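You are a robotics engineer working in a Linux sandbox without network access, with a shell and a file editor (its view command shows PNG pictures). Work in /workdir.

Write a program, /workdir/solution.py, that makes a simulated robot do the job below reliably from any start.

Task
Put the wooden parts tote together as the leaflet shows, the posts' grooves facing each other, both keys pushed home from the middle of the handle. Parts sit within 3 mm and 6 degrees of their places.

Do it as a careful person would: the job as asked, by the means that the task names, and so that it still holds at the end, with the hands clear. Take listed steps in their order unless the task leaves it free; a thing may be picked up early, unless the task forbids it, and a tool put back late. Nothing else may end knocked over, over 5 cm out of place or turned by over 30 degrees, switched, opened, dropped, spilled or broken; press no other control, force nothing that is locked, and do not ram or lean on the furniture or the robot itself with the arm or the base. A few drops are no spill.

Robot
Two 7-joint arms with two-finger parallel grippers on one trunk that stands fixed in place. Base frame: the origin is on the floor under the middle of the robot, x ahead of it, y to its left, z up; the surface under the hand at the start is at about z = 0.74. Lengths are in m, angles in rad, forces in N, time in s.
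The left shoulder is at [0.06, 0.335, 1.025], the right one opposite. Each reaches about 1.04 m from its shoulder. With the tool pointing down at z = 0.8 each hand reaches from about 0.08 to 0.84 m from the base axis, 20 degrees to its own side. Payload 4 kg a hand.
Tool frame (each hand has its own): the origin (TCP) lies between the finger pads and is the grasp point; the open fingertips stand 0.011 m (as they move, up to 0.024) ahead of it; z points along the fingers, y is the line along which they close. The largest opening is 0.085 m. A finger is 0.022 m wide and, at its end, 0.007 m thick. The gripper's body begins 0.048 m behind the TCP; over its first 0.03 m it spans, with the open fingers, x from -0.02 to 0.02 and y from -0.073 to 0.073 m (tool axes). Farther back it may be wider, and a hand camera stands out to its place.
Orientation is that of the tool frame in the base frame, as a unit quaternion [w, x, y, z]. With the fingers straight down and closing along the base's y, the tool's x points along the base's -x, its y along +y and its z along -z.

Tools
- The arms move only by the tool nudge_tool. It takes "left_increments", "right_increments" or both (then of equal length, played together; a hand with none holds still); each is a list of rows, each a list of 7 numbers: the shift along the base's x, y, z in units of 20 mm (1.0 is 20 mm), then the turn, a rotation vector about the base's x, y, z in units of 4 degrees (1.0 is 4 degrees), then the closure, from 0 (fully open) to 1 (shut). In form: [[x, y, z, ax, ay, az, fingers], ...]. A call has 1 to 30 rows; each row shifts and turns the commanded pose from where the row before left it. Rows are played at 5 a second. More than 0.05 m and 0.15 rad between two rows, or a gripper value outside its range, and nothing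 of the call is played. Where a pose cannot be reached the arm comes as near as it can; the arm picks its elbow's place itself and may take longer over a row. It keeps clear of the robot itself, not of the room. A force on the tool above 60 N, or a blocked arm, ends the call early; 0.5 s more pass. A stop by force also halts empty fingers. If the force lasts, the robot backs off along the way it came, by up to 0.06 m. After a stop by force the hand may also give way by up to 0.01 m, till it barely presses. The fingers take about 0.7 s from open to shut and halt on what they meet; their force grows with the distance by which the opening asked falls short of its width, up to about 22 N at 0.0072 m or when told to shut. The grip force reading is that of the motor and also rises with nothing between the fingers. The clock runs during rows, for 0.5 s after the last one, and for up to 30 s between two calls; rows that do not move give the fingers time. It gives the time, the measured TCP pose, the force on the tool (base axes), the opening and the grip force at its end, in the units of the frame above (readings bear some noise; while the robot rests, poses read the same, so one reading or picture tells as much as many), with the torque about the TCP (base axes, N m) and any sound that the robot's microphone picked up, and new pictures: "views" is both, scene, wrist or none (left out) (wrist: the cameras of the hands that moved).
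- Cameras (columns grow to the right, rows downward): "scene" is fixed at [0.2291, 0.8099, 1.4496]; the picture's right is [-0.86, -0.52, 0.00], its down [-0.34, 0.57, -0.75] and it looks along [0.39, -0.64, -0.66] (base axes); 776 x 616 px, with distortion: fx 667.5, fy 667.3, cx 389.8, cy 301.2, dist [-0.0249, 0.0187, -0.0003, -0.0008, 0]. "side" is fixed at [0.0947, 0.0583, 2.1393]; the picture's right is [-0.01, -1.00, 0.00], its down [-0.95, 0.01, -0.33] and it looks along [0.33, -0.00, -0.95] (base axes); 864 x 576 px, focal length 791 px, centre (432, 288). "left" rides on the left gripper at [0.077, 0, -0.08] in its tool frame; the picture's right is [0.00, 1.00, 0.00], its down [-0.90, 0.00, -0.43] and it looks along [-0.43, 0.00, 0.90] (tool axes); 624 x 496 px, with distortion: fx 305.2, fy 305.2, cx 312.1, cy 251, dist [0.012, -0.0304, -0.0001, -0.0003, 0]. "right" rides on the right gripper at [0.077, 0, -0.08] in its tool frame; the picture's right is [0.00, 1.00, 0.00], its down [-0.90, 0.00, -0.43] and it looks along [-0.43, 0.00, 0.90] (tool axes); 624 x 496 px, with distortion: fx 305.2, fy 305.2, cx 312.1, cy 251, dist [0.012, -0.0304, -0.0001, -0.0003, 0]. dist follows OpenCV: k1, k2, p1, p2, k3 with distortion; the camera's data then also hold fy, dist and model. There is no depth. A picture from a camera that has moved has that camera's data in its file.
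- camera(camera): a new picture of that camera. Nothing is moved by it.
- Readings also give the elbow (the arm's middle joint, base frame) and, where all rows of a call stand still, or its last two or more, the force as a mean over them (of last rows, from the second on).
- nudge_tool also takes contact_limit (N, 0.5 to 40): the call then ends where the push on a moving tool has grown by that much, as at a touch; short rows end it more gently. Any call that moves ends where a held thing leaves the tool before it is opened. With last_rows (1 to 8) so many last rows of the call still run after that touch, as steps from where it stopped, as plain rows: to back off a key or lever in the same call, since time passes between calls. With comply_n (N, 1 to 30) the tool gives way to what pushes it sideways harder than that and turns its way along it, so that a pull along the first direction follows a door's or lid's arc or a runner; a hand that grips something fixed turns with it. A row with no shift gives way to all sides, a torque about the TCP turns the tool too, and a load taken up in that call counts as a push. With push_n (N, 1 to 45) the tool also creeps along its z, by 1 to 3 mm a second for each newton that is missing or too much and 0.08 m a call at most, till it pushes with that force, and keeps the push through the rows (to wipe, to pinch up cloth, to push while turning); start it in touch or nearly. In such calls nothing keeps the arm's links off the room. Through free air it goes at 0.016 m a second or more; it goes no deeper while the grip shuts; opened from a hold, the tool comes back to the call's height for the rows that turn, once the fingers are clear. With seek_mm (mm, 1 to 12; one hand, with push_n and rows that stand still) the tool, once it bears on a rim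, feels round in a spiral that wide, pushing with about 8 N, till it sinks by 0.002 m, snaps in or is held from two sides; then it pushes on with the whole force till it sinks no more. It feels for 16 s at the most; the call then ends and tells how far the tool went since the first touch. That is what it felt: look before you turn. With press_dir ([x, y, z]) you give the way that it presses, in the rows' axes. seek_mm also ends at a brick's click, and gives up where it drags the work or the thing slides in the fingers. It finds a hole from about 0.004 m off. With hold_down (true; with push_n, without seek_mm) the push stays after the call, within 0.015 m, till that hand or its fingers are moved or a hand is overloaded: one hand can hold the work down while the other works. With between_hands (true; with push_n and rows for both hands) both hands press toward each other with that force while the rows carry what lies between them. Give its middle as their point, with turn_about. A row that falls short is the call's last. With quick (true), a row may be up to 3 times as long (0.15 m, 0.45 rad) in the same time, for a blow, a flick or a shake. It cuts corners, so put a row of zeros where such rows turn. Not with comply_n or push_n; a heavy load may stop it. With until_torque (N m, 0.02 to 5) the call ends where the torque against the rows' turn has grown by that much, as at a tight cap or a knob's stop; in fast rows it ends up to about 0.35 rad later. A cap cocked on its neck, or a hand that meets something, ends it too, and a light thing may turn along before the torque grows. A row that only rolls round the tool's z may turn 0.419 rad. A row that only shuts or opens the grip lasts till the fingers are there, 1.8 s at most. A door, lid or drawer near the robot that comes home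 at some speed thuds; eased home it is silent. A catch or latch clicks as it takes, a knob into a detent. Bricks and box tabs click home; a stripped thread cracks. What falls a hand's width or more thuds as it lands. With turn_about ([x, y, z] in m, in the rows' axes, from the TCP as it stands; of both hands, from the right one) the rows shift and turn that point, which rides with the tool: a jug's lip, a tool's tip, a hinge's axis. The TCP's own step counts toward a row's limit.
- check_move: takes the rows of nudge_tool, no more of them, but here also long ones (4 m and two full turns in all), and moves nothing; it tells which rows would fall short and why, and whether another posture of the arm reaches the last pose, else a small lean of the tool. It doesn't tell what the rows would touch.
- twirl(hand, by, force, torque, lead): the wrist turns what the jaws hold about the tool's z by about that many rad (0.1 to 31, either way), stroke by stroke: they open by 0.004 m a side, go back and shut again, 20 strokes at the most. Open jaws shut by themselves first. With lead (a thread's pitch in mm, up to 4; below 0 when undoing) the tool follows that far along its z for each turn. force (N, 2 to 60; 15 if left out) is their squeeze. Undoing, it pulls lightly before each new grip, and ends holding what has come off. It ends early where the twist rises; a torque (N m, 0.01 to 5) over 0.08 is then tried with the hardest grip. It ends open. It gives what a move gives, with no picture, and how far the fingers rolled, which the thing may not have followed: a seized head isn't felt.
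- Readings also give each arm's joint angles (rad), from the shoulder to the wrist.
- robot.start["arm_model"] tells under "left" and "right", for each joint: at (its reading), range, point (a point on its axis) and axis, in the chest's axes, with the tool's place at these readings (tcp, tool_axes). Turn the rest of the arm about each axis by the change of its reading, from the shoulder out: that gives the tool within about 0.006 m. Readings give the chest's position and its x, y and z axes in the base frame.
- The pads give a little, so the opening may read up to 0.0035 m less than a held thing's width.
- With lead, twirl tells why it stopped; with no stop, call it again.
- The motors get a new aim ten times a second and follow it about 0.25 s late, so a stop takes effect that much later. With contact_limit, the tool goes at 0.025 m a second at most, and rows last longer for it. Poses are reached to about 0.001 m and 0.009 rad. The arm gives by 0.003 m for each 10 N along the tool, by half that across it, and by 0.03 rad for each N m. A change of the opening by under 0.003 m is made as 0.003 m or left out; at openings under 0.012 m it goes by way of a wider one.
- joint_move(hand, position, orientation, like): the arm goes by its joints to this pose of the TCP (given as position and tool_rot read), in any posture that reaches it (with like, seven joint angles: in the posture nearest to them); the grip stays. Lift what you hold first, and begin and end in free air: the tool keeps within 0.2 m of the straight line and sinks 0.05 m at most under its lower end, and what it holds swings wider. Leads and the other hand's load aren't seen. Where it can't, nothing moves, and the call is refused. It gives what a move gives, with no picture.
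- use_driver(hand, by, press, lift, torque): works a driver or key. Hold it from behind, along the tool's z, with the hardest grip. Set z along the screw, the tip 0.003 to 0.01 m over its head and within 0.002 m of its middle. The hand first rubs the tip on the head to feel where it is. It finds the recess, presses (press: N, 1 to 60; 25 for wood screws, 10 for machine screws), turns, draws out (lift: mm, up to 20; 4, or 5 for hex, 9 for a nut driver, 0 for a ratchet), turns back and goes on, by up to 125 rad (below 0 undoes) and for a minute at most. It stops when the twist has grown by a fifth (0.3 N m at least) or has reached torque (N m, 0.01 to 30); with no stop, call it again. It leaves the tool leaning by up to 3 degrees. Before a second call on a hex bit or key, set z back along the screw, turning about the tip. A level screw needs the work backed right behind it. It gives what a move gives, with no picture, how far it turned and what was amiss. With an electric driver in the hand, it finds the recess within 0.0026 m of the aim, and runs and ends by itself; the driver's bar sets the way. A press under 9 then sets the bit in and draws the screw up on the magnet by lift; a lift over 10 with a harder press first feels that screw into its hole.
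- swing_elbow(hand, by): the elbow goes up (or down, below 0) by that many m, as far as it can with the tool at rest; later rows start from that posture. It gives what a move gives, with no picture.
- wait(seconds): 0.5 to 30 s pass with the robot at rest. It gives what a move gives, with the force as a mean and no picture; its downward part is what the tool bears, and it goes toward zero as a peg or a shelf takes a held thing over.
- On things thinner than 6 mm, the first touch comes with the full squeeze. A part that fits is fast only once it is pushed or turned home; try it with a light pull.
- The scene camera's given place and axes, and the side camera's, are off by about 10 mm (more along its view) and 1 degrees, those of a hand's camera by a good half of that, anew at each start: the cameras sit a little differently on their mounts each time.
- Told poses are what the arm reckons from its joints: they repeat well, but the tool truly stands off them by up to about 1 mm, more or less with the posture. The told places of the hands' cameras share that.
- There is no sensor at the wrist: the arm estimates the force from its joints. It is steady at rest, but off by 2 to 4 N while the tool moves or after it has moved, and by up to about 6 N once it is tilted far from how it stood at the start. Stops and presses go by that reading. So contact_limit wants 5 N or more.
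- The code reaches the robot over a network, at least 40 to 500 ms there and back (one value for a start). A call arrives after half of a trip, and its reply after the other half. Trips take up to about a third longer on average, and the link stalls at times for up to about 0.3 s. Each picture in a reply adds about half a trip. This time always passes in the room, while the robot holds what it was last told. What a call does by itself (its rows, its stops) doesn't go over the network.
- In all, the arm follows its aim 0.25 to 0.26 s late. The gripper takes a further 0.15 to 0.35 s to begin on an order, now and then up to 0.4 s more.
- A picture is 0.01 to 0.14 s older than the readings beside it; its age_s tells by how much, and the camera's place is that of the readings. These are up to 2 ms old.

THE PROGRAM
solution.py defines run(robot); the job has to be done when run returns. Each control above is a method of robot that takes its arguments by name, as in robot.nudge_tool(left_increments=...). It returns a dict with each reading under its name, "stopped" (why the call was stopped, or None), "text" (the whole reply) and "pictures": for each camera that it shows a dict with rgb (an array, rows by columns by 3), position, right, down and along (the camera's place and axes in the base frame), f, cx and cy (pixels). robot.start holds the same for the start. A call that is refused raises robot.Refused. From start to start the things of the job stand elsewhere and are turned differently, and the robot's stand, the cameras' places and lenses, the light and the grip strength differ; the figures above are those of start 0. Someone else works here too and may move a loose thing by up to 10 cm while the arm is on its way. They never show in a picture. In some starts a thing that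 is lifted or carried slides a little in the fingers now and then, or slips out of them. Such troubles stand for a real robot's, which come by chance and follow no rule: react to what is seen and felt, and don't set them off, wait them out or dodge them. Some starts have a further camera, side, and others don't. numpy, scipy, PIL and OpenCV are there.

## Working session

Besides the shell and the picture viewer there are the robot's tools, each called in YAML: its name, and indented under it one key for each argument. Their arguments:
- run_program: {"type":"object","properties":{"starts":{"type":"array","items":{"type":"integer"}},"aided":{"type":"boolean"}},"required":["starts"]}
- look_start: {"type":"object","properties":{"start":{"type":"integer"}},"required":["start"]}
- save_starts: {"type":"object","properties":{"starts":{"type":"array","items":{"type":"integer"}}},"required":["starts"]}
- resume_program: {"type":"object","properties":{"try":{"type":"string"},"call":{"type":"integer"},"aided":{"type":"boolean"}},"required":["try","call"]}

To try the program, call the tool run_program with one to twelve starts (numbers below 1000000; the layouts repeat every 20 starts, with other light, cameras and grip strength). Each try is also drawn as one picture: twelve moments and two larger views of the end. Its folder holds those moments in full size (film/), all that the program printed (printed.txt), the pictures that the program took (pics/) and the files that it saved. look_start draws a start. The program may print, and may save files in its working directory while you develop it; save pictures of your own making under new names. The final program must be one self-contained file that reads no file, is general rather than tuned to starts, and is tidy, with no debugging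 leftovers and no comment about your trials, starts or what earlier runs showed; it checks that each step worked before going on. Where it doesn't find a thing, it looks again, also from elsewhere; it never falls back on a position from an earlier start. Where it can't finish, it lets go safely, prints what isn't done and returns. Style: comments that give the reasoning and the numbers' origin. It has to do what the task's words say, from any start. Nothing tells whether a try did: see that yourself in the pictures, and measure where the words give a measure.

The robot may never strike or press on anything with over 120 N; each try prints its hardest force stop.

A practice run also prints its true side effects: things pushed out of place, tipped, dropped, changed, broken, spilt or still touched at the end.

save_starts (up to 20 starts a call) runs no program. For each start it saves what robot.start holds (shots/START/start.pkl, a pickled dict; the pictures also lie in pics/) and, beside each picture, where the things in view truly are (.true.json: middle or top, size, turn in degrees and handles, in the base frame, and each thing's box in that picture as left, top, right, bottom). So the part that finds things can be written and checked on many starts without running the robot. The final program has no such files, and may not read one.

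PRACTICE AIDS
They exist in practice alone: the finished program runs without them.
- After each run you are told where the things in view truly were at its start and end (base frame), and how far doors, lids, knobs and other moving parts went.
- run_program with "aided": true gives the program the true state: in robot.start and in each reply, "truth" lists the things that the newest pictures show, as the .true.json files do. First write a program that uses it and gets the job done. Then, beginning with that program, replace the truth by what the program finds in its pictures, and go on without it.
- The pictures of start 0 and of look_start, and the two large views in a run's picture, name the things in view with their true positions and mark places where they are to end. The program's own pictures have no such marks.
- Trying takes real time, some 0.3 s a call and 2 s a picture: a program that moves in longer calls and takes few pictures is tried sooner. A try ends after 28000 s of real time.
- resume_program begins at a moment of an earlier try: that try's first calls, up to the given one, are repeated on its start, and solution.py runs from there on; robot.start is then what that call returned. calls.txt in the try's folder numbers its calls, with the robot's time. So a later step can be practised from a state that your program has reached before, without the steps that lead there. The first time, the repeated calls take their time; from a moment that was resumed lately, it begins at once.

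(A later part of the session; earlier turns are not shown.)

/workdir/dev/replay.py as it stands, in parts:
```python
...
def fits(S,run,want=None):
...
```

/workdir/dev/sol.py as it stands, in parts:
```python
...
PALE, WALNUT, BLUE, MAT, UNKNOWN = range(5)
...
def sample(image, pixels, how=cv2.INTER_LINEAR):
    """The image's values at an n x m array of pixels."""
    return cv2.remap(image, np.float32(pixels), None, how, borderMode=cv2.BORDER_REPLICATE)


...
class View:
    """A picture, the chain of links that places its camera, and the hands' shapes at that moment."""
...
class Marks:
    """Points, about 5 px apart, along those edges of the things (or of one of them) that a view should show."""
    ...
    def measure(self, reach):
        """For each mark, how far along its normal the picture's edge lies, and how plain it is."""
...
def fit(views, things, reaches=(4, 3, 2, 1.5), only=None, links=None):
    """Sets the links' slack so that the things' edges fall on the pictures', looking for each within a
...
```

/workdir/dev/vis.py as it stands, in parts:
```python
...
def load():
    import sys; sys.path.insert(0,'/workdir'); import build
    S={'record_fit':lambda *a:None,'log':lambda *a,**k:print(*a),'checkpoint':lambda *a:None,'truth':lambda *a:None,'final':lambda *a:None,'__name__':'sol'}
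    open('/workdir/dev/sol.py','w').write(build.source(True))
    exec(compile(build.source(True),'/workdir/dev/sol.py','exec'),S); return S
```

```bash
cd /workdir && sed -n 440,880p src/50_job.py
```

```text
        #DEV log('LAY', hand.name, (inv(self.kit.pose) @ pose)[:3, 3].round(), 'up', pose[2, :3].round(2))
        tool = hand.reading_for(part.pose, pose)
        self.travel(hand, shift(z=HOVER - 6) @ self.lifted(self.in_hand(hand), tool, self.obstacles()))
        hand.move(*line(hand.tool, shift(z=8) @ tool, 5), *line(shift(z=8) @ tool, tool, 2), contact_limit=6)
        hand.load = None
        part.links = self.kit, Link(inv(self.kit.pose) @ pose, LOOSE_PLAY)
        if apart(hand.tool, tool)[0] > 3:
            self.lose(part)
        hand.set_gap(min(hand.width + AJAR, WIDEST))
        hand.move(hand.leaned(shift(*HOVER * way_off(tool)) @ hand.tool))

    def put_by(self, hand):
        part = hand.load
        self.lay_down(hand, self.resting_place(Take(hand, part, hand.grasp), self.origin))
        if part in self.parts:
            self.lose(part)

    def drag(self, part):
        """Slides a part that no hand can take to where there is more room, under the shut fingertips.  They
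        are sent 2.5 mm too deep, which the arm's give turns into a press of about 8 N."""
        choice = next(((*touch, move) for move in self.slides(part)[:8] for touch in self.touches(part, move)), None)
        if not choice:
            self.lose(part)
            raise Trouble(f'no hand can take or shift the {part.kind.name} where it lies')
        hand, on, move = choice
        #DEV log('DRAG', part.kind.name, hand.name, move.round(), 'tool z', on[:3, 2].round(2), 'at', carry(inv(part.pose), carry(on, fingertip(0) * Z)).round())
        self.travel(hand, hand.leaned(shift(z=HOVER) @ on), 0, [on, shift(*move) @ on])
        self.confirm(part, hand)
        on = shift(z=-2.5) @ hand.reading_for(hand.link.pose, on)
        if not hand.move(*line(hand.tool, on, 4), contact_limit=16):
            hand.move(*line(on, shift(*move) @ on, 4), contact_limit=16)
        part.own.put(shift(*(hand.tool - on)[:2, 3]) @ part.own.pose)
        self.lose(part)
        hand.mishaps.append(on)
        hand.move(hand.leaned(shift(z=HOVER) @ hand.tool))

    # ---- setting it in

    def hosts(self, seat, pose):
        """Each joint's point at the moment of entry, and the thing that it enters."""
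        points = carry(self.short_of(seat, pose, seat.stroke), seat.joints)
        built = [thing for thing in self.things if thing.kind is seat.host and (thing.seat or thing is self.base)]
        return [(point, min(built, key=lambda thing: norm((thing.pose[:3, 3] - point)[:2]))) for point in points]

    def target(self, seat, pose, depth):
        """Where the part should be when it is `depth` deep in its joints, these being where they were last seen."""
        points, moves = [], []
        for point, host in self.hosts(seat, pose):
            ideal = chained(host.links[:-1]) @ host.own.home if host.seat else host.pose
            points.append(point)
            moves.append(carry(host.pose @ inv(ideal), point) - point)
        span = points[0] - points[1]
        yaw = angle_about(Z, span, span + moves[0] - moves[1])
        return shift(*np.mean(moves, 0)) @ turn(Z, yaw, np.mean(points, 0)) @ self.short_of(seat, pose, seat.stroke - depth)

    def miss(self, plan, depth):
        """How far each joint of the part is from where it should be at a depth, in the seat's axes."""
        _, part, _, seat, pose, _ = plan
        return carry(inv(self.target(seat, pose, depth)) @ part.pose, seat.joints) - seat.joints

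    def bring(self, plan, depth, offset=SAME):
        """The tool reading that has the part at a depth in its joints."""
        hand, part, _, seat, pose, _ = plan
        return hand.reading_for(part.pose, self.target(seat, pose, depth) @ offset)

    def watch(self, plan):
        """Brings the free hand's camera to where it tells the most about the joints, beside the carrying hand's."""
        hand, part, _, seat, pose, _ = plan
        watcher = self.other(hand)
        self.spread(watcher)
        hosts = self.hosts(seat, pose)
        trial = Link(SAME, ARM_PLAY)
        columns, firmness = unknowns([trial] + [link for thing in self.things for link in thing.links])
        errors = np.concatenate([leverage(part.links, np.tile(point, (3, 1)), np.eye(3), columns)
                                 - leverage(host.links, np.tile(point, (3, 1)), np.eye(3), columns) for point, host in hosts])

        def knowledge(view):
            marks = Marks(view, self.things)
            slopes = marks.slopes(columns) * marks.weight[:, None] / MARK_ERROR
            return slopes.T @ slopes

        def doubt(tool):
            trial.home = tool
            hands = join(hand.shape, hand_shape(85).at(tool)).grown(2)
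            known = own + knowledge(View(watcher.picture, hands, trial, watcher.mount))
            return np.sqrt(np.trace(errors @ np.linalg.solve(known, errors.T)) / len(errors))

        firmness[columns[part.own]][[0, 2]] = 5 ** -2       # the part may have slid by several mm
        own = np.diag(firmness) + knowledge(View(hand.picture, hand.shape.grown(2), hand.link, hand.mount))
        stroke = [self.other_arm(watcher).at(shift(*(tool - hand.tool)[:3, 3])) for tool in self.place_poses(plan)]
        middle = np.mean([point for point, _ in hosts], 0)
        goals = list(self.vantages(watcher, middle, (190, 240, 300, 360), (20, 35, 50), keep_free=stroke))
        goals.sort(key=lambda tool: doubt(tool) * (1 + 0.15 * watcher.strain(tool) + 0.5 * watcher.dislike(tool)))
        #DEV log('  watch', len(goals), 'doubt', [round(float(doubt(g)), 2) for g in goals[:1] + goals[-1:]], goals and (carry(goals[0], CAMERA[:3, 3]) - middle).round())
        return [hand, watcher] if self.try_travel(watcher, goals) else [hand]

    def poise(self, plan, offset):
        """Stands the part 1 mm before its joints.  The joints of the arm stick, and don't follow a small
        correction, so each try is a fresh approach from 2 mm off."""
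        hand, part, _, seat, pose, _ = plan
        for k in range(3):
            tool = self.bring(plan, -1.2, offset)
            back = carry(turn(Z, 137 * k), (1.5, 0, 0)) - 2 * part.pose[:3, :3] @ seat.way
            hand.move(shift(*back) @ tool, tool)
            miss = carry(inv(self.target(seat, pose, -1.2) @ offset) @ part.pose, seat.joints) - seat.joints
            #DEV log('   poise', miss.round(2).tolist(), level=2)
            if abs(miss * (1 - abs(seat.way))).max() < 0.4 + 0.15 * k:
                break

    def push(self, plan, eyes, offset):
        """One try at the joints.  Returns whether the part went home."""
        hand, part, _, seat, _, early = plan
        self.poise(plan, offset)
        # The joints are entered slowly.  Where only one end lands on a rim, the part turns between the pads
        # under too little force to be felt, and would soon jam; so it is looked at before it goes deeper.
        for depth, step in ((4, 1), (seat.stroke + (-early or 2.5), 3)):
            hand.move(*line(hand.aim, self.bring(plan, depth, offset if step == 1 else SAME), step), contact_limit=6)
            #DEV log('  pushed to', depth, self.miss(plan, min(depth, seat.stroke)).round(2).tolist(), hand.force)
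            self.observe(part, eyes)
            #DEV log('  seen', self.miss(plan, min(depth, seat.stroke)).round(2).tolist())
            if self.miss(plan, depth)[:, 2].max() > 2.5:
                break
        # No rim lies this near a seat, so from here the part sinks home by itself.
        return self.miss(plan, seat.stroke - early)[:, 2].max() < min(seat.stroke / 2, 4)

    def insert(self, plan, eyes):
        """Gets a part home.  Where it lands on a rim instead, it is drawn back, seen anew and tried a little aside."""
        hand, part, _, seat, _, _ = plan
        for _ in range(3):
            hand.move(*line(hand.aim, self.bring(plan, -3), 4), contact_limit=15)
            self.observe(part, eyes)
            if not self.can_place(plan._replace(grasp=hand.grasp), 0.3):
                raise Trouble(f'the {part.kind.name} has slid too far in the fingers')
            seat.pushes += 1
            if self.push(plan, eyes, shift(*carry(turn(Z, 137 * seat.pushes), 0.5 * (seat.pushes > 2) * X))):
                return
            heights = self.miss(plan, 0)[:, 2]
            hand.move(*line(hand.aim, shift(z=3 - heights.min()) @ hand.aim, 4), contact_limit=15)
            if np.ptp(heights) > 8:
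                # Stuck askew, it may have lifted other parts along as it was drawn back.
                self.inspect()
                break
        raise Trouble(f'the {part.kind.name} would not go in')

    def find_hosts(self, plan, views):
        """A panel that leans by its own thickness has one edge where its model has the other, and a fit would settle for that."""
        for host in {host for _, host in self.hosts(plan.seat, plan.pose)} - {self.base}:
            leans = np.random.default_rng(0).normal(size=(400, 6)) * 1.3 * host.own.play - host.own.slack
            lean, gain = vote(views, self.things, host, leans)
            #DEV log('   host', host.kind.name, lean[:3].round(1), np.degrees(lean[3:]).round(1), round(gain), level=2)
            if gain > 10:
                host.own.slack = host.own.slack + lean

    def let_go(self, hand, pose, play):
        """Leaves the held part at a pose on the base."""
        part, hand.load = hand.load, None
        part.links = (*self.base.links, Link(pose, play))
        hand.set_gap(hand.width + AJAR)
        hand.move(hand.leaned(shift(z=HOVER + 10) @ hand.tool))

    def place(self, plan):
        hand, part, _, seat, pose, _ = plan
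        above, entry, home, away = self.place_poses(plan)
        self.travel(hand, above, onward=[entry, home, away])
        hand.move(*line(above, entry, 5), contact_limit=10)
        eyes = self.watch(plan)
        views = self.observe(part, eyes)
        if seat.kind is POST and read_grooves(views, self.things, part):
            raise Trouble("the post's grooves face another way")
        self.find_hosts(plan, views)
        if seat.kind is KEY:
            return self.start_key(plan, eyes)
        self.insert(plan, eyes)
        self.let_go(hand, pose, seat.play)
        if self.seen_in(seat, part, self.look(*eyes)) < 0.45 or not self.accept(seat, part):
            self.lose(part)
            raise Trouble(f'the {part.kind.name} was not seen to stay in its place')

    def seen_in(self, seat, part, views):
        """Fits a part to views of its seat, leaving it free to be stuck above that.  Returns the share of its edges that show."""
        part.own.set(part.own.home, np.maximum(seat.play, STUCK_PLAY))
        leans = np.linspace(-GROOVE_LEAN, GROOVE_LEAN, 21) if seat is self.groove else (-3, 0, 3)
        lifts = np.array([(0, 0, z, *np.radians([tip, lean]), 0) for z in range(31) for tip in range(-10, 11) for lean in leans])
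        lift, gain = vote(views, self.things, part, lifts)
        part.own.slack = lift * (gain > 25)
        fit(views, self.things, (4, 3), only=part)
        fit(views, self.things, (2, 1.5))
        #DEV log('  SITS', part.kind.name, round(borne_out(views, self.things, part), 2), part.own.slack[:3].round(2), np.degrees(part.own.slack[3:]).round(2), 'gain', round(gain))
        return borne_out(views, self.things, part)

    def accept(self, seat, part):
        """Counts a seat as filled if the part's middle is near enough to its place."""
        home, middle = part.own.home, shift(*middle_of(part.kind))
        if seat.kind is POST and not grooves_known(part):
            read_grooves(self.look_round((part.pose @ middle)[:3, 3], POST_TOP, 3), self.things, part)
        pose = part.own.pose
        length, degrees = apart(home @ middle, pose @ middle)
        if length < HOME_WITHIN[0] and degrees < HOME_WITHIN[1]:
            part.own.set(home, seat.play)
            part.own.slack = untwist(inv(home) @ pose)
            part.seat, seat.part = seat, part
        elif seat is self.groove and carry(twist(part.own.slack), seat.joints)[:, 2].max() < 3:
            seat.started = part
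        return bool(seat.part)

    # ---- what is already in

    def look_at_tote(self):
        return self.look_round(carry(self.base.pose, 80 * Z), 150, 4)

    def inspect(self, views=None):
        """Judges anew each part in the tote that doesn't show where it was left, and always the long divider,
        which a jolt can tip over in its groove till a short one crosses it.  The keys are judged by touch."""
        views = views or self.look_at_tote()
        tally, amiss = fit(views, self.things), []
        for seat in self.seats:
            if (part := seat.part or seat.started) and seat.kind is not KEY:
                found, expected = tally[part]
                #DEV if expected > 80 and found < expected / 2: log('DOUBT', part.kind.name, round(found), round(expected))
                doubtful = expected > 80 and found < expected / 2 or seat is self.groove and not self.crossing.part
                if doubtful and not self.still_sits(seat, part, views):
                    amiss.append(part.kind.name)
        if amiss:
            raise Trouble(f'no longer in place: {", ".join(amiss)}')

    def still_sits(self, seat, part, views):
        """A part is taken to sit right unless the views show it otherwise."""
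        seat.part = seat.started = part.seat = None
        share = self.seen_in(seat, part, views)
        if share < 0.25:
            self.lose(part)
            return False
        if share < 0.5:
            part.own.slack = np.zeros(6)
        return self.accept(seat, part)

    def straighten(self, seat):
        """The fingers come down astride the long divider's top, wide enough for a lean either way, and shut where it ought to be."""
        part, wide = seat.started, 52
        obstacles, options = join(self.obstacles(part), part.solid), []
        for hand, grasp in itertools.product(self.hands, grasps(LONG)):
            on = self.base.pose @ part.own.home @ shift(z=10) @ grasp.tool
            way = [hand.leaned(shift(z=HOVER) @ on), on]
            cost = hand.strain(np.array(way)).max() + hand.dislike(way[0]) + grasp.cost
            if cost < np.inf and self.is_clear(hand, opened(wide, 0), way, obstacles, 1.5):
                options.append((cost, Take(hand, part, grasp), way))
        if not options:
            seat.started = None
            raise Trouble('no hand has room to straighten the long divider')
        _, take, (over, on) = min(options, key=lambda option: option[0])
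        hand = take.hand
        #DEV log('STRAIGHTEN', hand.name, take.grasp.tool[:3, 2].round(2), take.grasp.tool[:3, 3].round())
        self.travel(hand, over, wide, [on])
        self.look(hand)
        if self.close_on(take, hand.reading_for(hand.link.pose, on)):
            hand.set_gap(take.grasp.width + AJAR)
            hand.move(over)
        self.inspect()

    # ---- the keys

    def start_key(self, plan, eyes):
        """A key binds once its tapered tip is in the tenon, and from there on drags the loose frame along, either
        way.  So the hand that brought it only starts it, and lets go with the frame upright again."""
        hand, part, _, seat, pose, _ = plan
        hand.move(*line(hand.aim, self.bring(plan, -3), 4), contact_limit=15)
        self.observe(part, eyes)
        self.poise(plan, SAME)
        for depth in (KEY_TIP + 2.5, KEY_TIP):
            hand.move(*line(hand.aim, self.bring(plan, depth), 1), contact_limit=6)
            #DEV log('  key to', depth, self.miss(plan, depth).round(2).tolist(), hand.force)
        seat.started = part
        self.let_go(hand, pose @ shift(y=KEY_TIP - seat.stroke), LOOSE_PLAY)

    def astride(self, seat, gap, stance):
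        """The tool with one finger behind a key's tenon and the other a gap away, toward the handle's middle.  The
        tips stay over the shank, 0.7 mm above the top of the tenon's hole.  The stance is a tilt and a side."""
        tilt, side = stance
        tips = (0, TENON - gap / 2, 10.3 + 3.8 * abs(np.tan(np.radians(tilt))))
        return self.base.pose @ seat.pose @ frame(tips, side * Y, -Z) @ turn(Y, tilt) @ shift(z=-fingertip(gap))

    def press_key(self, seat):
        """Squeezes a started key home between the fingers, so that the push, which would tip the tote, is taken
        by the tenon's back.  The fingers shut toward their middle, so the hand moves along, stroke by stroke."""
        part, shut = seat.started, TENON + KEY_HEAD
        wide, outward = shut + seat.stroke + 12, shift(*6 * (self.base.pose @ seat.pose)[:3, 1])

        def way(stance):
            on = outward @ self.astride(seat, wide, stance)
            return [shift(z=HOVER) @ on, on, self.astride(seat, shut, stance)]

        def cost(hand, stance):
            tools = way(stance)
            clear = self.is_clear(hand, opened(wide, 0), tools, self.obstacles(*self.parts), 5)
            distance = norm(tools[1][:2, 3] - hand.shoulder[:2])
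            return hand.strain(np.array(tools)).max() + (stance[0] / 20) ** 2 + distance / 400 + 10 * (not clear)

        hand, stance = min(itertools.product(self.hands, itertools.product(TILTS[:7], SIGNS)), key=lambda choice: cost(*choice))
        over, on, _ = way(stance)
        #DEV log('PRESS', hand.name, stance, round(cost(hand, stance), 2))
        self.travel(hand, over, wide, [on])
        self.look(hand)
        if hand.move(*line(hand.tool, hand.reading_for(hand.link.pose, on), 5), contact_limit=8):
            hand.move(over)
            raise Trouble('the fingers did not get astride the key')
        gap = shut + seat.stroke - KEY_TIP + 2
        hand.play([hand.reading_for(hand.link.pose, self.astride(seat, gap, stance))] * 3, gap=gap)
        for _ in range(14):
            # The full squeeze takes an opening 7.2 mm under the width; the frame leans 2 mm ahead of each stroke.
            gap = hand.gap
            hand.move(hand.reading_for(hand.link.pose, self.astride(seat, max(gap - 4, shut), stance)))
            hand.set_gap(gap - 9.5)
            #DEV log('  squeezed', round(gap, 1), round(hand.gap, 1), 'grip', _N[2][hand.name + '_finger_force'], hand.force)
            if hand.gap > gap - 0.25 or hand.gap < shut - PAD_GIVE:
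                break
        gap = hand.gap
        hand.move(hand.reading_for(hand.link.pose, self.astride(seat, max(gap, shut), stance)))
        hand.set_gap(max(gap, shut) + AJAR)
        hand.move(hand.leaned(shift(z=HOVER) @ hand.tool))
        if not shut - PAD_GIVE < gap < shut + seat.stroke - 1:
            seat.started = None
            self.lose(part)
            raise Trouble('the key has missed its hole')
        part.own.set(seat.pose @ shift(y=min(shut - gap, 0)), seat.play)
        if gap > shut + 1.2:
            raise Trouble(f'the key is stuck {gap - shut:.0f} mm short of home')
        part.seat, seat.part = seat, part
        if seat is self.seats[-1]:
            self.inspect()

    # ---- the whole

    def holder(self):
        return next((hand for hand in self.hands if hand.load), None)

    def recover(self, lost):
        """Looks for a lost part around where it last was.  By the tote, it may be in its seat, where its
        colour would not give it away, and it may have jolted other parts."""
        seat = next((seat for seat in self.seats if seat.kind is lost.kind and not seat.part), None)
        if not seat:
            # All of its kind are in, so something else was taken for it.
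            return self.lost.remove(lost)
        near = carry(inv(self.kit.pose) @ lost.pose, middle_of(lost.kind))
        views = self.look_at_tote() if norm(near[:2]) < 250 else []
        part = Thing(lost.kind, *self.base.links, Link(seat.pose, seat.play))
        self.parts.append(part)
        if views and self.seen_in(seat, part, views) > 0.6:
            self.accept(seat, part)
        else:
            self.parts.remove(part)
            self.search(lost.kind, [(*np.clip(near, *TABLE_SPAN)[:2], 0)], views)
        self.lost.remove(lost)
        if views:
            self.inspect(views)

    def fetch(self, seat, parts):
        """Gets one of the parts into a hand; first of all one that has fallen on the tote.  The first
        short divider and the handle bar the way to earlier parts, so these are looked over once more."""
        if seat is self.crossing or seat.kind is HANDLE:
            self.inspect()
        fallen = [part for part in parts if (abs(carry(inv(self.base.pose), part.solid.points)[:, :2]) < BASE_SIZE / 2).all(1).any()]
        take = self.first_take(fallen, seat) or self.first_take(parts, seat)
        if not take:
            return self.drag(parts[-1])
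        #DEV log('PLAN', seat.kind.name, seat.pose[:2, 3].round(), take.hand.name, 'from', take.part.own.home[:2, 3].round(), 'tool z', take.grasp.tool[:3, 2].round(2), 'y', take.grasp.tool[:3, 1].round(2), 'at', take.grasp.tool[:3, 3].round(), 'area', take.grasp.area)
        self.pick(take)

    def deliver(self, hand, seat):
        """Sets in the part that a hand holds, or else gets it a step nearer to that.  A part that is let go
        early has at least half of its way behind it, and drops the rest in its joints."""
        take = Take(hand, hand.load, hand.grasp)
        if hand.load.kind is not seat.kind or len(hand.mishaps) - self.mishaps_before >= 4:
            return self.put_by(hand)
        for early, plan in itertools.product(range(0, int(min(seat.stroke / 2, 15)) + 1, 3), self.plans([(0, take)], seat)):
            plan = plan._replace(early=early)
            if self.can_place(plan, 1) and self.can_carry(plan, self.place_poses(plan)[0]):
                #DEV if early: log('EARLY', early)
                return self.place(plan)
        for _, pose, plan in self.detours([take], seat):
            return self.hand_over(hand, pose, plan) if plan else self.lay_down(hand, pose)
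        return self.put_by(hand)

    def advance(self, seat):
        """Takes the next step toward filling a seat, from however things stand."""
        parts = [part for part in self.parts if part.kind is seat.kind and not part.seat]
        if self.preparations:
            self.preparations[0]()
            del self.preparations[0]
        elif self.holder():
            self.deliver(self.holder(), seat)
        elif self.lost:
            self.recover(self.lost[0])
        elif seat.started:
            (self.press_key if seat.kind is KEY else self.straighten)(seat)
        elif parts:
            self.fetch(seat, parts)
        elif not (self.search(seat.kind, SWEEP) or self.search(seat.kind, np.add(SWEEP, (60, 90, 0)))):
            raise Impasse(f'no {seat.kind.name} was found on the table')

    def build(self):
        """Fills the seats in their order.  Whatever goes wrong, the hands first get clear."""
        shaken = False
        while seat := next((seat for seat in self.seats if not seat.part), None):
            #DEV checkpoint(self) if not self.holder() and not self.preparations else None
            seat.steps += 1
            if seat.steps > MOST_STEPS:
                raise Impasse(f'the {seat.kind.name} could not be set in')
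            try:
                for hand in self.hands if shaken else []:
                    self.rise(hand)
                shaken = False
                self.advance(seat)
                for hand in self.hands:
                    if hand.flipped and not hand.load:
                        self.unflip(hand)
            except SETBACKS as trouble:
                print(f'Setback: {trouble}.')
                #DEV log('TROUBLE', trouble)
                shaken = True
            for hand in self.hands:
                hand.mishaps = [] if seat.part else hand.mishaps + [hand.goal] * shaken
        #DEV final(self)

    def withdraw(self):
        for hand in self.hands:
            self.rise(hand)
        if self.holder():
            self.put_by(self.holder())
        for hand in sorted(self.hands, key=lambda hand: -hand.tool[2, 3]):
            self.travel(hand, self.parking(hand))


def run(robot):
    job = Job(robot)
    for stage in (job.build, job.withdraw):
        try:
            stage()
        except Exception as reason:     # whatever ends the work, the hands are still to let go and get clear
            print(f'Stopped: {reason}.')
    missing = [seat.kind.name for seat in job.seats if not seat.part]
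    print('Not set in: ' + ', '.join(missing) if missing else 'The tote is complete.')
```

```bash
cd /workdir && grep -l UNFLIP runs/0[12]*/log.txt | wc -l; ls -d runs/0[12]*/ | wc -l; grep UNFLIP runs/0[12]*/log.txt | tail -20; cat dev/x.sh; cat dev/w1.py | head -50
```

```text
2
88
runs/017_start50/log.txt:   2   10.9 UNFLIP right [-49.  35. -69.  65.  33. 100.  80.] 45 -79
runs/021_start75/log.txt:   2   10.9 UNFLIP right [-43.  31. -65.  68.  28.  97.  75.] 39 -74
#!/bin/bash
# mock on all distinct kit places
cd /workdir/dev
(python3 mock.py ${1:-0} 0 1 2 4 5 8 > /tmp/m1.txt 2>&1 &  python3 mock.py ${1:-0} 9 10 12 13 18 7 17 > /tmp/m2.txt 2>&1; wait)
grep -h "^start\|TROUBLE\|Error\|views" /tmp/m1.txt /tmp/m2.txt | cut -c1-200
import vis,numpy as np,json,glob,pickle,sys,types
S=vis.load(); globals().update({k:v for k,v in S.items() if k[:2]!='__'})
st=pickle.load(open('/workdir/shots/111/start.pkl','rb'))
cell=types.SimpleNamespace(robot=types.SimpleNamespace(start=st))
H={n:Hand(n,cell) for n in('left','right')}
def scan(run):
    out=[]
    for f in sorted(glob.glob(f'{run}/pics/*_*.json'),key=lambda f:int(f.split('/')[-1].split('_')[0])):
        n=f.split('_')[-1][:-5]
        if n in H:
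            j=json.load(open(f)); tool=frame(1000*np.array(j['position']),j['down'],j['along'])@inv(CAMERA); p=H[n].posture(tool)
            b,t=p.bend,np.radians(p.twist); m=np.hypot(b*np.cos(t),max(abs(b*np.sin(t))-20,0))
            out.append((f.split('/')[-1][:-5],round(float(m)),round(float(b)),round(float(p.twist)),round(float(p.span))))
    return out
print([o for o in scan('/workdir/runs/022_start111') if 'right' in o[0] and o[1]<50])
for run in sorted(glob.glob('/workdir/runs/02[12]_start*')): print(run[-7:],min(scan(run),key=lambda o:o[1]),end='; ')
```

```bash
cd /workdir && cat src/25_loose.py
```

```text
def groove_signs(view, things, post):
    """For a post's sides +x, +y, -x and -y: how much the view speaks for a groove (above 0) or against.
    A groove shows as a dark stripe down the side's middle, and as a notch in the shoulder."""
    spots = np.array([(10.9, 0, z) for z in range(6, 92, 5)] + [(8.2, y, POST_TOP) for y in (-1, -0.3, 0.3, 1)])
    normals = np.where(spots[:, 2:] < POST_TOP, X, Z)
    scene, signs = view.scene(things)[0], np.zeros(4)
    for side in range(4):
        pose = inv(view.pose) @ post.pose @ turn(Z, 90 * side)
        points = carry(pose, spots[:, None] + np.outer((0, 7.3, -7.3), Y))
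        pixels = view.project(points)
        depth = cast(scene, (points / points[..., 2:]).reshape(-1, 3))[0].reshape(-1, 3)
        usable = (((depth > points[..., 2] - 1) & view.shows(pixels)).all(1) & (norm(pixels[:, 1] - pixels[:, 2], axis=1) > 9)
                  & ((normals @ pose[:3, :3].T * unit(points[:, 0])).sum(1) < -0.3))
        shade = np.log(sample(view.rgb, pixels).mean(2) + 10)
        # Light that falls off across the side leaves the middle between its flanks; the grain is under 0.1.
        contrast = abs(shade[:, 0] - np.median(shade, axis=1))
        signs[side] = np.clip(contrast / 0.1 - 1, -1, 1)[usable].sum()
    return signs


def read_grooves(views, things, post):
    """Turns a post's model to the quarter that all views of it so far speak for.  Returns whether it had to."""
    signs = post.grooves + sum(groove_signs(view, things, post) for view in views)
    quarter = np.argmax(signs + np.roll(signs, -1))
    post.grooves = np.roll(signs, -quarter)
    #DEV log('  grooves', post.grooves.round(), quarter, level=2)
    if quarter:
        post.links[-1].put(post.links[-1].pose @ turn(Z, 90 * quarter))
    return bool(quarter)


def grooves_known(post):
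    """Whether the quarter taken is well ahead of the next best; one side seen in one view counts up to 22."""
    quarters = post.grooves + np.roll(post.grooves, -1)
    return quarters[0] - quarters[1:].max() > 30


def dowel_sign(views, things, solid, pose):
    """How much speaks for a post's dowel being where a pose has it; the rest of a post is the same end for end.
    About a third of any marks find some edge by chance."""
    shaft = Thing(Kind('shaft', box(0, 0, 21.8, 21.8, 0, POST_TOP).with_edges(), WALNUT), Link(pose))
    dowel = Thing(Kind('dowel', prism([circle(0, 0, 8, 16)], POST_TOP, 107), PALE), Link(pose))
    scene = things + [shaft, dowel]
    found, expected = support(marks_in(views, scene, dowel), scene)[dowel]
    return found - expected / 3 - 20 * (solid.distance(carry(pose, [(0, 0, 103)]), 1)[0] < 0)


# ---------------------------------------------------------------- things that lie loose

STRIDE = 2                            # px between the samples of a picture
GRAIN = 2                             # mm between the samples of a surface
LOOSE_PLAY = (3, 3, 3, 4, 4, 4)       # how well an outline gives a pose
FOUND_PLAY = (1.2,) * 3 + (1.5,) * 3  # and a fit to several views; one more view is not to overrule that


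class Sight:
    """What a view shows beyond the things that are known."""

    def __init__(self, view, things):
        self.view = view
        seen = view.colours[::STRIDE, ::STRIDE]
        rays = view.rays(STRIDE * np.argwhere(np.ones_like(seen))[:, ::-1])
        scene, owners = view.scene(things)
        depth, block, _ = map(np.concatenate, zip(*(cast(scene, some) for some in np.array_split(rays, 16))))
        self.depth, owner = depth.reshape(seen.shape), owners[block].reshape(seen.shape)
        self.behind = carry(view.pose, rays * depth[:, None]).reshape(*seen.shape, 3)
        known = np.array([thing.kind.colour for thing in things] + [UNKNOWN, UNKNOWN])[owner]
        # The leaflet's print has all the parts' colours.
        plain = np.array([thing.kind is not EASEL for thing in things] + [False, True])[owner]
        telling = plain & (view.rgb[::STRIDE, ::STRIDE].max(2) > 30)
        self.news = np.where(telling & (seen != known), seen, UNKNOWN)
        # For each colour of part: 1 where it shows though nothing known has it, and -1 where the known shows.
        # Walnut that blurs into the mat passes for pale wood, and pale wood in deep shade for walnut.
        self.evidence = np.zeros((3, *seen.shape), np.float32)
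        for colour in (PALE, WALNUT, BLUE):
            akin = (seen <= WALNUT) & (colour <= WALNUT)
            layer = np.select([self.news == colour, seen == colour, (seen == known) | (seen == MAT), akin], [1, 0.2, -1, 0.7], 0)
            self.evidence[colour] = cv2.GaussianBlur(np.float32(layer * telling), (0, 0), 0.6)

    def blobs(self, colour):
        """Patches of a colour that nothing known accounts for: the point behind each, and its area in mm2."""
        mask = cv2.morphologyEx(np.uint8(self.news == colour), cv2.MORPH_OPEN, np.ones((3, 3), np.uint8))
        count, labels = cv2.connectedComponents(mask)
        areas = (self.depth * STRIDE / self.view.focal[0]) ** 2
        return [(np.median(self.behind[labels == k], axis=0), areas[labels == k].sum()) for k in range(1, count)]


@functools.cache
def surface(kind):
    """Points on a grid all over a part's surface, and their normals times the area that each stands for."""
    low, high = kind.shape.corners.min((0, 1)), kind.shape.corners.max((0, 1))
    counts = np.ceil((high - low) / GRAIN).astype(int)
    size = (high - low) / counts
    cells = low + size * (np.argwhere(np.ones(counts)) + 0.5)
    inside = np.pad(kind.shape.distance(cells, 1).reshape(counts) <= 0, 1).astype(int)
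    points, normals = [], []
    for k, axis in enumerate(np.eye(3)):
        step = np.diff(inside, axis=k)
        points += list(low + size * (np.argwhere(step) - 0.5 + axis / 2))
        normals += list(np.outer(-step[step != 0], axis) * size.prod() / size[k])
    return np.array(points), np.array(normals)


@functools.cache
def skin(kind):
    """500 of the surface's points that stand for all, with their normals and their colours."""
    points, normals = surface(kind)
    chosen = np.random.default_rng(0).permutation(len(points))[:500]
    dowel = (points[chosen, 2] > POST_TOP + 2) & (kind is POST)
    return points[chosen], normals[chosen] * len(points) / len(chosen), np.where(dowel, PALE, kind.colour)


def likeness(kind, sights, poses, every=1):
    """For each pose: the area of the part's outline that the sights bear out, less what they deny; and its whole area."""
    points, normals, colours = (values[::every] for values in skin(kind))
    score, whole = np.zeros((2, len(poses)))
    for sight in sights:
        seen = inv(sight.view.pose) @ poses
        spots = points @ seen[:, :3, :3].swapaxes(1, 2) + seen[:, None, :3, 3]
        areas = -every * ((normals @ seen[:, :3, :3].swapaxes(1, 2)) * unit(spots)).sum(2).clip(None, 0)
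        pixels = sight.view.project(spots)
        u, v = np.moveaxis(np.rint(pixels.clip(0, sight.view.size - STRIDE) / STRIDE).astype(int), -1, 0)
        areas *= sight.view.shows(pixels) & (spots[..., 2] < sight.depth[v, u] + 2)
        score += (areas * sight.evidence[colours, v, u]).sum(1)
        whole += areas.sum(1)
    return score, whole


def resting_turns():
    """Each of a block's six faces downward, the underside first."""
    return [SAME, turn(X, 90), turn(Y, 90), turn(Y, -90), turn(X, -90), turn(X, 180)]


def outline_poses(kind, sights, solid, near):
    """Poses at which a part's outline fills a patch near a point, without sinking into the solid.  For each
    face that may lie downward, and for leaning poses, a family of guesses is shaken ever more gently;
    each keeps what improves it, and the worst drop out.  The families' winners come back, the best first."""
    random = np.random.default_rng(0)
    corners = kind.shape.corners.reshape(-1, 3)
    middle, length = (corners.min(0) + corners.max(0)) / 2, np.ptp(corners, axis=0).max()
    probes = skin(kind)[0][:24]
    guesses = [turn(Z, yaw) @ rest for rest in resting_turns() for yaw in range(0, 360, 20)]
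    guesses += [twist(np.r_[0, 0, 0, v]) for v in Rotation.random(36, random).as_rotvec()]
    poses = np.array([shift(*near + Z * (1 - carry(guess, corners - middle)[:, 2].min())) @ guess for guess in guesses])
    families, tries = len(poses) // 18, 24
    for k, spread in enumerate(np.geomspace(0.2, 0.008, 24)):
        # At first a guess keeps its face down.
        moves = random.normal(size=(len(poses) * tries, 6)) * spread * (length, length, length / 2, 1, 1, 1)
        moves *= random.random(moves.shape) < (0.9, 0.9, *[0.4 * (k > 3)] * 3, 0.6)
        moves[::tries] = 0
        shaken = np.repeat(poses, tries, 0)
        shaken[:, :3, :3] = Rotation.from_rotvec(moves[:, 3:]).as_matrix() @ shaken[:, :3, :3]
        shaken[:, :3, 3] += moves[:, :3]
        placed = shaken @ shift(*-middle)
        score, whole = likeness(kind, sights, placed, 4 if k < 10 else 2)
        sunk = -solid.distance((probes @ placed[:, :3, :3].swapaxes(1, 2) + placed[:, None, :3, 3]).reshape(-1, 3), 0)
        score = (score - 0.5 * whole.mean() * sunk.reshape(len(placed), -1).mean(1)).reshape(-1, tries)
        size = len(poses) // families
        best = (np.argsort(-score.max(1).reshape(families, size))[:, :max(2, size - 1 - (size > 8))]
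                + size * np.arange(families)[:, None]).ravel()
        poses, scores = shaken[tries * best + score[best].argmax(1)], score[best].max(1)
    return [poses[k] @ shift(*-middle) for k in np.argsort(-scores) if scores[k] > 0.7 * scores.max()]


class Strokes:
    """The straight edges in a view that have a colour to one side, and that nothing known accounts for."""

    def __init__(self, view, things, colour):
        self.view = view
        ends = cv2.createLineSegmentDetector().detect(np.uint8(view.rgb.mean(2)))[0].reshape(-1, 2, 2)
        ends = ends[norm(ends[:, 1] - ends[:, 0], axis=1) > 8]
        normals = unit(ends[:, 1] - ends[:, 0])[:, None, ::-1] * (-1, 1)
        spots = np.linspace(ends[:, 0], ends[:, 1], 9, axis=1)
        marks = Marks(view, things)
        distance, k = cKDTree(np.r_[marks.pixels, [(-99, -99)]]).query(spots, range(1, 5))
        k = k.clip(None, len(marks.pixels) - 1)
        known = ((distance < 5) & (abs(((marks.pixels[k] - spots[:, :, None]) * marks.normals[k]).sum(3)) < 1.5)
                 & (abs((marks.normals[k] * normals[:, None]).sum(3)) > 0.98)).any(2)
        tinted = np.maximum(*((sample(np.uint8(view.colours), spots + 2.5 * side * normals, cv2.INTER_NEAREST) == colour).mean(1)
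                              for side in SIGNS))
        self.ends = ends[(known.mean(1) < 0.7) & (tinted > 0.5)]
        self.rays = view.rays(self.ends.reshape(-1, 2)).reshape(-1, 2, 3) @ view.pose[:3, :3].T
        # For each of twelve directions: how far each pixel is from a stroke that runs that way, give or take 15 degrees.
        layers = np.ones((12, *view.size[::-1]), np.uint8)
        for (a, b), slant in zip(np.rint(self.ends).astype(int), self.slant(self.ends[:, 1] - self.ends[:, 0])):
            for layer in (int(slant), int(slant) + 1):
                cv2.line(layers[layer % 12], a.tolist(), b.tolist(), 0)
        self.distance = np.array([cv2.distanceTransform(layer, cv2.DIST_L2, 3) for layer in layers])

    @staticmethod
    def slant(spans):
        return np.degrees(np.arctan2(spans[..., 1], spans[..., 0])) % 180 / 15

    def backing(self, points, directions, reach):
        """From 0 to 1, how near points on edges in the room come to strokes that run their way."""
        eye = self.view.pose
        points, directions = (points - eye[:3, 3]) @ eye[:3, :3], directions @ eye[:3, :3]
        pixels = self.view.project(points)
        layer = np.rint(self.slant(directions[..., :2] * points[..., 2:] - points[..., :2] * directions[..., 2:])).astype(int) % 12
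        u, v = np.moveaxis(np.rint(pixels.clip(0, self.view.size - 1)).astype(int), -1, 0)
        return (1 - self.distance[layer, v, u] / reach).clip(0) * self.view.shows(pixels)


def edges_in_room(strokes, solid, near, radius):
    """The ends of the plainest edges that strokes of several views agree on.  Shadows, grain and print
    lie on the solid's own surface, and are left out."""
    found = []
    for one, other in itertools.permutations(strokes, 2):
        eye, planes = one.view.pose[:3, 3], unit(np.cross(other.rays[:, 0], other.rays[:, 1]))
        depths = (planes @ (other.view.pose[:3, 3] - eye)) / (one.rays @ planes.T + 1e-9)
        ends = eye + (one.rays[:, :, None] * depths[..., None]).swapaxes(1, 2)
        # Two planes that are within 12 degrees of each other don't fix a line.
        crossing = abs(unit(np.cross(one.rays[:, 0], one.rays[:, 1])) @ planes.T) < 0.98
        ends = ends[crossing & (norm(ends - near, axis=3) < radius).all(2)]
        spots = np.linspace(ends[:, 0], ends[:, 1], 7, axis=1)
        backing = np.array([view.backing(spots, ends[:, 1:] - ends[:, :1], 3).mean(1) for view in strokes])
        for k in np.flatnonzero((backing > 0.45).sum(0) >= min(3, len(strokes))):
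            if np.median(solid.distance(spots[k], 5)) > 2.5 and spots[k, :, 2].min() > TABLE_Z + 2:
                found.append(((backing[:, k].sum() - 1.3) * norm(ends[k, 1] - ends[k, 0]), ends[k]))
    chosen = []
    for _, ends in sorted(found, key=lambda entry: -entry[0]):
        if all(min(norm(ends - other), norm(ends[::-1] - other)) > 8 for other in chosen):
            chosen.append(ends)
    return chosen[:24]


def edge_poses(kind, views, things, solid, near):
    """Poses at which a part's edges fall on strokes, the best first; this also finds pale wood on pale wood.
    Each of its longer edges is laid along each edge in the room, end to end, and the part is turned about it."""
    strokes = [Strokes(view, things, kind.colour) for view in views]
    edges = kind.shape.edges
    lengths = norm(edges[:, 1] - edges[:, 0], axis=1)
    share, k = np.modf(np.interp(np.arange(0.5, 80) / 80, np.cumsum(np.r_[0, lengths]) / lengths.sum(), np.arange(len(edges) + 1)))
    directions = np.diff(edges[k.astype(int)], axis=1)[:, 0]
    points = edges[k.astype(int), 0] + share[:, None] * directions

    def along(a, b):
        return frame(a, (0.3, 0.5, 0.8), b - a)

    def scores(poses, every, reach):
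        turns = poses[:, :3, :3].swapaxes(1, 2)
        return sum(view.backing(points[::every] @ turns + poses[:, None, :3, 3], directions[::every] @ turns, reach).sum(1)
                   for view in strokes)

    spins, poses = np.array([turn(Z, angle) for angle in range(0, 360, 6)]), []
    for ends in edges_in_room(strokes, solid, near, lengths.max() + 120):
        fitting = edges[lengths > max(norm(ends[1] - ends[0]) - 8, lengths.max() / 5)]
        laid = np.array([inv(along(*edge[::way])) for edge in fitting for way in SIGNS]).reshape(-1, 1, 4, 4)
        guesses = np.concatenate([(along(*ends[::way]) @ spins @ laid).reshape(-1, 4, 4) for way in SIGNS])
        poses += list(guesses[np.argsort(-scores(guesses, 3, 7))[:30]])
    return [poses[k] for k in np.argsort(-scores(np.reshape(poses, (-1, 4, 4)), 1, 5))]


def distinct(kind, poses):
    """The poses, less those at which a part fills about the same room as at an earlier one."""
    corners, earlier = kind.shape.corners.reshape(-1, 3), []
    for pose in poses:
        if all(tree.query(carry(pose, corners))[0].max() > 4 for tree in earlier):
            earlier.append(cKDTree(carry(pose, corners)))
            yield pose


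def settle(part, views, things, solid):
    """Fits a guess at a part's pose to the views."""
    fit(views, things + [part], (5, 4), only=part)
    # A fit would leave a long part too far along itself, or a panel off by its thickness.
    slides = np.concatenate([np.outer(np.arange(-24, 25), np.r_[axis, 0, 0, 0]) for axis in (X, Y, Z)])
    part.own.put(part.own.pose @ twist(vote(views, things + [part], part, slides)[0]))
    fit(views, things + [part], (3, 2), only=part)
    if part.kind is POST:
        flips = SAME, turn(Y, 180, POST_TOP / 2 * Z)
        part.own.put(part.own.pose @ max(flips, key=lambda flip: dowel_sign(views, things, solid, part.pose @ flip)))
        read_grooves(views, things + [part], part)
    fit(views, things + [part], (2, 1.5), only=part)


def locate(kind, views, things, near, anchor, patch=True):
    """A part of a kind that lies near a point, as a Thing on the anchor link, or None.  Its edges give a few poses,
    and so does its outline if there is a patch of its colour at the point.  Each is fitted and then judged."""
    #DEV record_fit(views, things, (kind, near), 'locate')
    sights, solid = [Sight(view, things) for view in views], join(*(thing.solid for thing in things))
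    poses = list(itertools.islice(distinct(kind, edge_poses(kind, views, things, solid, near)), 5))
    points, normals = surface(kind)
    best = 0, None
    for pose in distinct(kind, poses + (outline_poses(kind, sights, solid, near) if patch else [])):
        if kind in (SIDE, RAIL, HANDLE) and pose[2, 2] < 0:
            # These are the same either side up.
            pose = pose @ turn(Y, 180, middle_of(kind))
        part = Thing(kind, anchor, Link(inv(anchor.pose) @ pose, LOOSE_PLAY))
        settle(part, views, things, solid)
        found = support(marks_in(views, things + [part], part), things + [part])[part].found
        share = borne_out(views, things + [part], part)
        (score,), (whole,) = likeness(kind, sights, part.pose[None])
        sunk = (solid.distance(carry(part.pose, points - 2.5 * unit(normals)), 1) < 0).mean()
        #DEV log('    candidate', carry(inv(anchor.pose) @ part.pose, middle_of(kind)).round(1), 'up', part.pose[2, :3].round(2), 'heading', round(angle_about(Z, X, part.pose[:3, 1] * (1, 1, 0))), 'edges', round(found), round(share, 2), 'outline', round(score / (whole + 1), 2), 'sunk', round(sunk, 2), level=2)
        #DEV CANDS.append((part.pose, found, share, score, whole, sunk, len(poses))) if 'CANDS' in globals() else None
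        # A pose that sinks into other things needs plainer edges; it isn't ruled out, as these may have been knocked aside.
        if found > 25 and share > max(0.55, 0.4 + sunk) and score > 0.1 * whole:
            best = max(best, (found * share ** 3 * (1 + score / whole) * np.exp(-4 * sunk), part), key=lambda entry: entry[0])
    return best[1]
```

```bash
cd /workdir && cat dev/b1.py; cat dev/vis.py | head -60; ls runs/023_start111 | head -20; ls runs/023_start111 | wc -l; grep -n "TROUBLE\|FOUND\|Error" runs/023_start111/log.txt | head -20
```

```text
"""edge bias against brightness"""
import vis,replay,numpy as np,sys,pickle,glob,os
S=vis.load(); S['log']=lambda *a,**k:None; globals().update({k:v for k,v in S.items() if k[:2]!='__'})
rows=[]
for ri,run in enumerate(sys.argv[2:]):
    for n,o in replay.fits(S,run,lambda k:k>75 and k%4==0):
        views,things,reaches,only=o
        if only or reaches!=(4,3,2,1.5): continue
        fit(views,things)
        for v in views:
            m=Marks(v,things)
            if not len(m.owner): continue
            off,plain=m.measure(2.5)
            raw=np.float32(v.picture['rgb'])
            c=m.pixels+off[:,None]*m.normals
            side=sample(raw,c[:,None]+np.array([-2.5,2.5])[:,None]*m.normals[:,None])
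            ok=(m.weight>=0.6)&(plain>0.5)
            cam=int('right' in v.picture['serial'])
            rows.append(np.c_[np.full(len(off),ri),np.full(len(off),cam),off,side.reshape(-1,6),m.points[:,2]][ok])
pickle.dump(np.concatenate(rows),open(sys.argv[1],'wb'))
"""dev helpers: overlay of marks on a view"""
import numpy as np, cv2
from PIL import Image
def overlay(S, view, things, scale=2, crop=None, hands=False):
    m=S['Marks'](view,things); blockers=view.hands
    im=cv2.resize(np.clip(view.rgb,0,255).astype(np.uint8),None,fx=scale,fy=scale,interpolation=cv2.INTER_CUBIC)
    if len(m.owner):
        f=m.found(); px=m.pixels
        for (u,v),w,ok in zip((px+.5)*scale-.5,m.weight,f):
            if w==0: continue
            c=(255,255,0) if w<.2 else ((0,255,0) if ok>.5 else (255,0,0))
            im[int(round(v)),int(round(u))]=c
            if scale>=2 and w>=.2: im[int(round(v))+1,int(round(u))]=c; im[int(round(v)),int(round(u))+1]=c
    if hands:
        for cs in S['carry'](np.linalg.inv(view.pose),blockers.corners):
            if cs[:,2].min()>5:
                h=cv2.convexHull(((view.project(cs)+.5)*scale).astype(np.int32)); cv2.polylines(im,[h],True,(255,0,255),1)
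    if crop: x0,y0,x1,y1=[int(c*scale) for c in crop]; im=im[y0:y1,x0:x1]
    return im
def sheet(ims,out='/workdir/v/a.png',cols=2):
    h=max(i.shape[0] for i in ims); w=max(i.shape[1] for i in ims)
    W=np.zeros((h*((len(ims)+cols-1)//cols),w*cols,3),np.uint8)
    for k,i in enumerate(ims): W[(k//cols)*h:(k//cols)*h+i.shape[0],(k%cols)*w:(k%cols)*w+i.shape[1]]=i
    Image.fromarray(W).save(out)
def load():
    import sys; sys.path.insert(0,'/workdir'); import build
    S={'record_fit':lambda *a:None,'log':lambda *a,**k:print(*a),'checkpoint':lambda *a:None,'truth':lambda *a:None,'final':lambda *a:None,'__name__':'sol'}
    open('/workdir/dev/sol.py','w').write(build.source(True))
    exec(compile(build.source(True),'/workdir/dev/sol.py','exec'),S); return S
calls.txt
film
film.png
fits.pkl
log.txt
pics
printed.txt
solution.py
state_112.pkl
state_147.pkl
state_196.pkl
state_234.pkl
state_242.pkl
state_267.pkl
state_275.pkl
state_74.pkl
16
321: 242  342.8 TROUBLE the long divider is not where it was
366: 267  376.0 FOUND long divider [ 99.9 284.7  33.3] up [ 0.01 -0.01  1.  ] heading 90
377: 275  397.4 TROUBLE the long divider is not where it was
```

```bash
cd /workdir/dev && cp -r ../src src_022b 2>/dev/null; cat replay.py; cat > b2.py <<'EOF'
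"""variants of the overexposure correction on recorded fits"""
import vis,replay,numpy as np,sys,pickle,glob,os,functools
S=vis.load(); S['log']=lambda *a,**k:None; globals().update({k:v for k,v in S.items() if k[:2]!='__'})
def make(w,thr=250):
    def rgb(self):
        rgb=np.float32(self.picture['rgb'])
        if w:
            near=cv2.dilate(np.uint8(np.median(rgb,axis=2)>=thr),np.ones((5,5),np.uint8))[...,None]
            rgb=rgb+w*near*(cv2.erode(rgb,cv2.getStructuringElement(cv2.MORPH_CROSS,(3,3)))-rgb)
        return cv2.GaussianBlur(np.float32(rgb),(0,0),0.6)
    p=functools.cached_property(rgb); p.__set_name__(View,'rgb'); View.rgb=p
for run in sys.argv[1:]:
  for w in (0,0.5,0.75,1):
    make(w); rows=[]; shares=[]; tot=[]
    for n,o in replay.fits(S,run,lambda k:k>75):
        views,things,reaches,only=o
        if only or reaches!=(4,3,2,1.5): continue
        if len(tot)>=24: break
        for v in views: v.__dict__.pop('rgb',None); v.__dict__.pop('colours',None)
        t=fit(views,things)
        tot.append(np.sum(list(t.values()),0))
        shares.append(min([(round(f/e,2),th.kind.name) for th,(f,e) in t.items() if e>60 and th.kind.colour==PALE]+[(1,'')]))
        for v in views:
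            m=Marks(v,things)
            if not len(m.owner): continue
            off,plain=m.measure(2.5)
            c=m.pixels+off[:,None]*m.normals
            side=np.median(sample(np.float32(v.picture['rgb']),c[:,None]+np.array([-2.5,2.5])[:,None]*m.normals[:,None]),axis=2)>=250
            ok=(m.weight>=0.6)&(plain>0.5)&(side[:,0]!=side[:,1])
            rows+=list((off*np.where(side[:,0],1,-1))[ok])
    tot=np.sum(tot,0)
    print(run[-12:],w,'burnt edges',len(rows),'bias',np.round(np.percentile(rows or [0],[10,50,90]),2),'share',round(tot[0]/tot[1],3),sorted(shares)[:5],flush=True)
EOF
timeout 550 python3 b2.py /workdir/runs/023_start111
```

```text
"""loads the fits recorded in a run, with their pictures"""
import pickle,zlib,io,glob,os,re,numpy as np,json
from PIL import Image
def pictures(run):
    calls=[int(l.split()[0]) for l in open(f'/workdir/runs/{run}/calls.txt') if l.split()[-1]=='camera']
    files=sorted((f for f in glob.glob(f'/workdir/runs/{run}/pics/*.png') if not os.path.basename(f).startswith('000')),key=lambda f:int(os.path.basename(f).split('_')[0]))
    return dict(zip(calls[len(calls)-len(files):],files))
def fits(S,run,want=None):
    m=pictures(run)
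    class U(pickle.Unpickler):
        def persistent_load(s,p):
            if p[0]=='pic':
                n,c=p[1].split('_'); f=m.get(int(n)) or f'/workdir/runs/{run}/pics/000_{c}.png'
                return dict(p[2],rgb=np.array(Image.open(f).convert('RGB')),file=f)
            if p[0]=='g': return S[p[1].replace('_Job','Job')]
    f=open(f'/workdir/runs/{run}/fits.pkl','rb')
    while True:
        try: n,d=pickle.load(f)
        except EOFError: return
        if want is None or want(n):
            o=U(io.BytesIO(zlib.decompress(d))).load()
            for v in o[0]:
                for k in('rgb','colours'): v.__dict__.pop(k,None)
            yield n,oTraceback (most recent call last):
  File "/workdir/dev/b2.py", line 15, in <module>
    for n,o in replay.fits(S,run,lambda k:k>75):
               ~~~~~~~~~~~^^^^^^^^^^^^^^^^^^^^^
  File "/workdir/dev/replay.py", line 9, in fits
    m=pictures(run)
  File "/workdir/dev/replay.py", line 5, in pictures
    calls=[int(l.split()[0]) for l in open(f'/workdir/runs/{run}/calls.txt') if l.split()[-1]=='camera']
                                      ~~~~^^^^^^^^^^^^^^^^^^^^^^^^^^^^^^^^^^
FileNotFoundError: [Errno 2] No such file or directory: '/workdir/runs//workdir/runs/023_start111/calls.txt'
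```

```bash
cd /workdir/dev && timeout 550 python3 b2.py 023_start111
```

```text
023_start111 0 burnt edges 6128 bias [-0.01  0.46  1.1 ] share 0.849 [(np.float64(0.47), 'long divider'), (np.float64(0.48), 'end panel'), (np.float64(0.55), 'fixtures'), (np.float64(0.57), 'fixtures'), (np.float64(0.58), 'fixtures')]
023_start111 0.5 burnt edges 5988 bias [-0.26  0.18  0.57] share 0.875 [(np.float64(0.49), 'end panel'), (np.float64(0.58), 'fixtures'), (np.float64(0.58), 'fixtures'), (np.float64(0.61), 'end panel'), (np.float64(0.61), 'fixtures')]
023_start111 0.75 burnt edges 6045 bias [-0.45  0.    0.34] share 0.879 [(np.float64(0.51), 'end panel'), (np.float64(0.6), 'fixtures'), (np.float64(0.61), 'fixtures'), (np.float64(0.62), 'end panel'), (np.float64(0.62), 'fixtures')]
023_start111 1 burnt edges 6123 bias [-0.6  -0.12  0.19] share 0.878 [(np.float64(0.53), 'end panel'), (np.float64(0.61), 'fixtures'), (np.float64(0.61), 'fixtures'), (np.float64(0.62), 'end panel'), (np.float64(0.62), 'end panel')]
```

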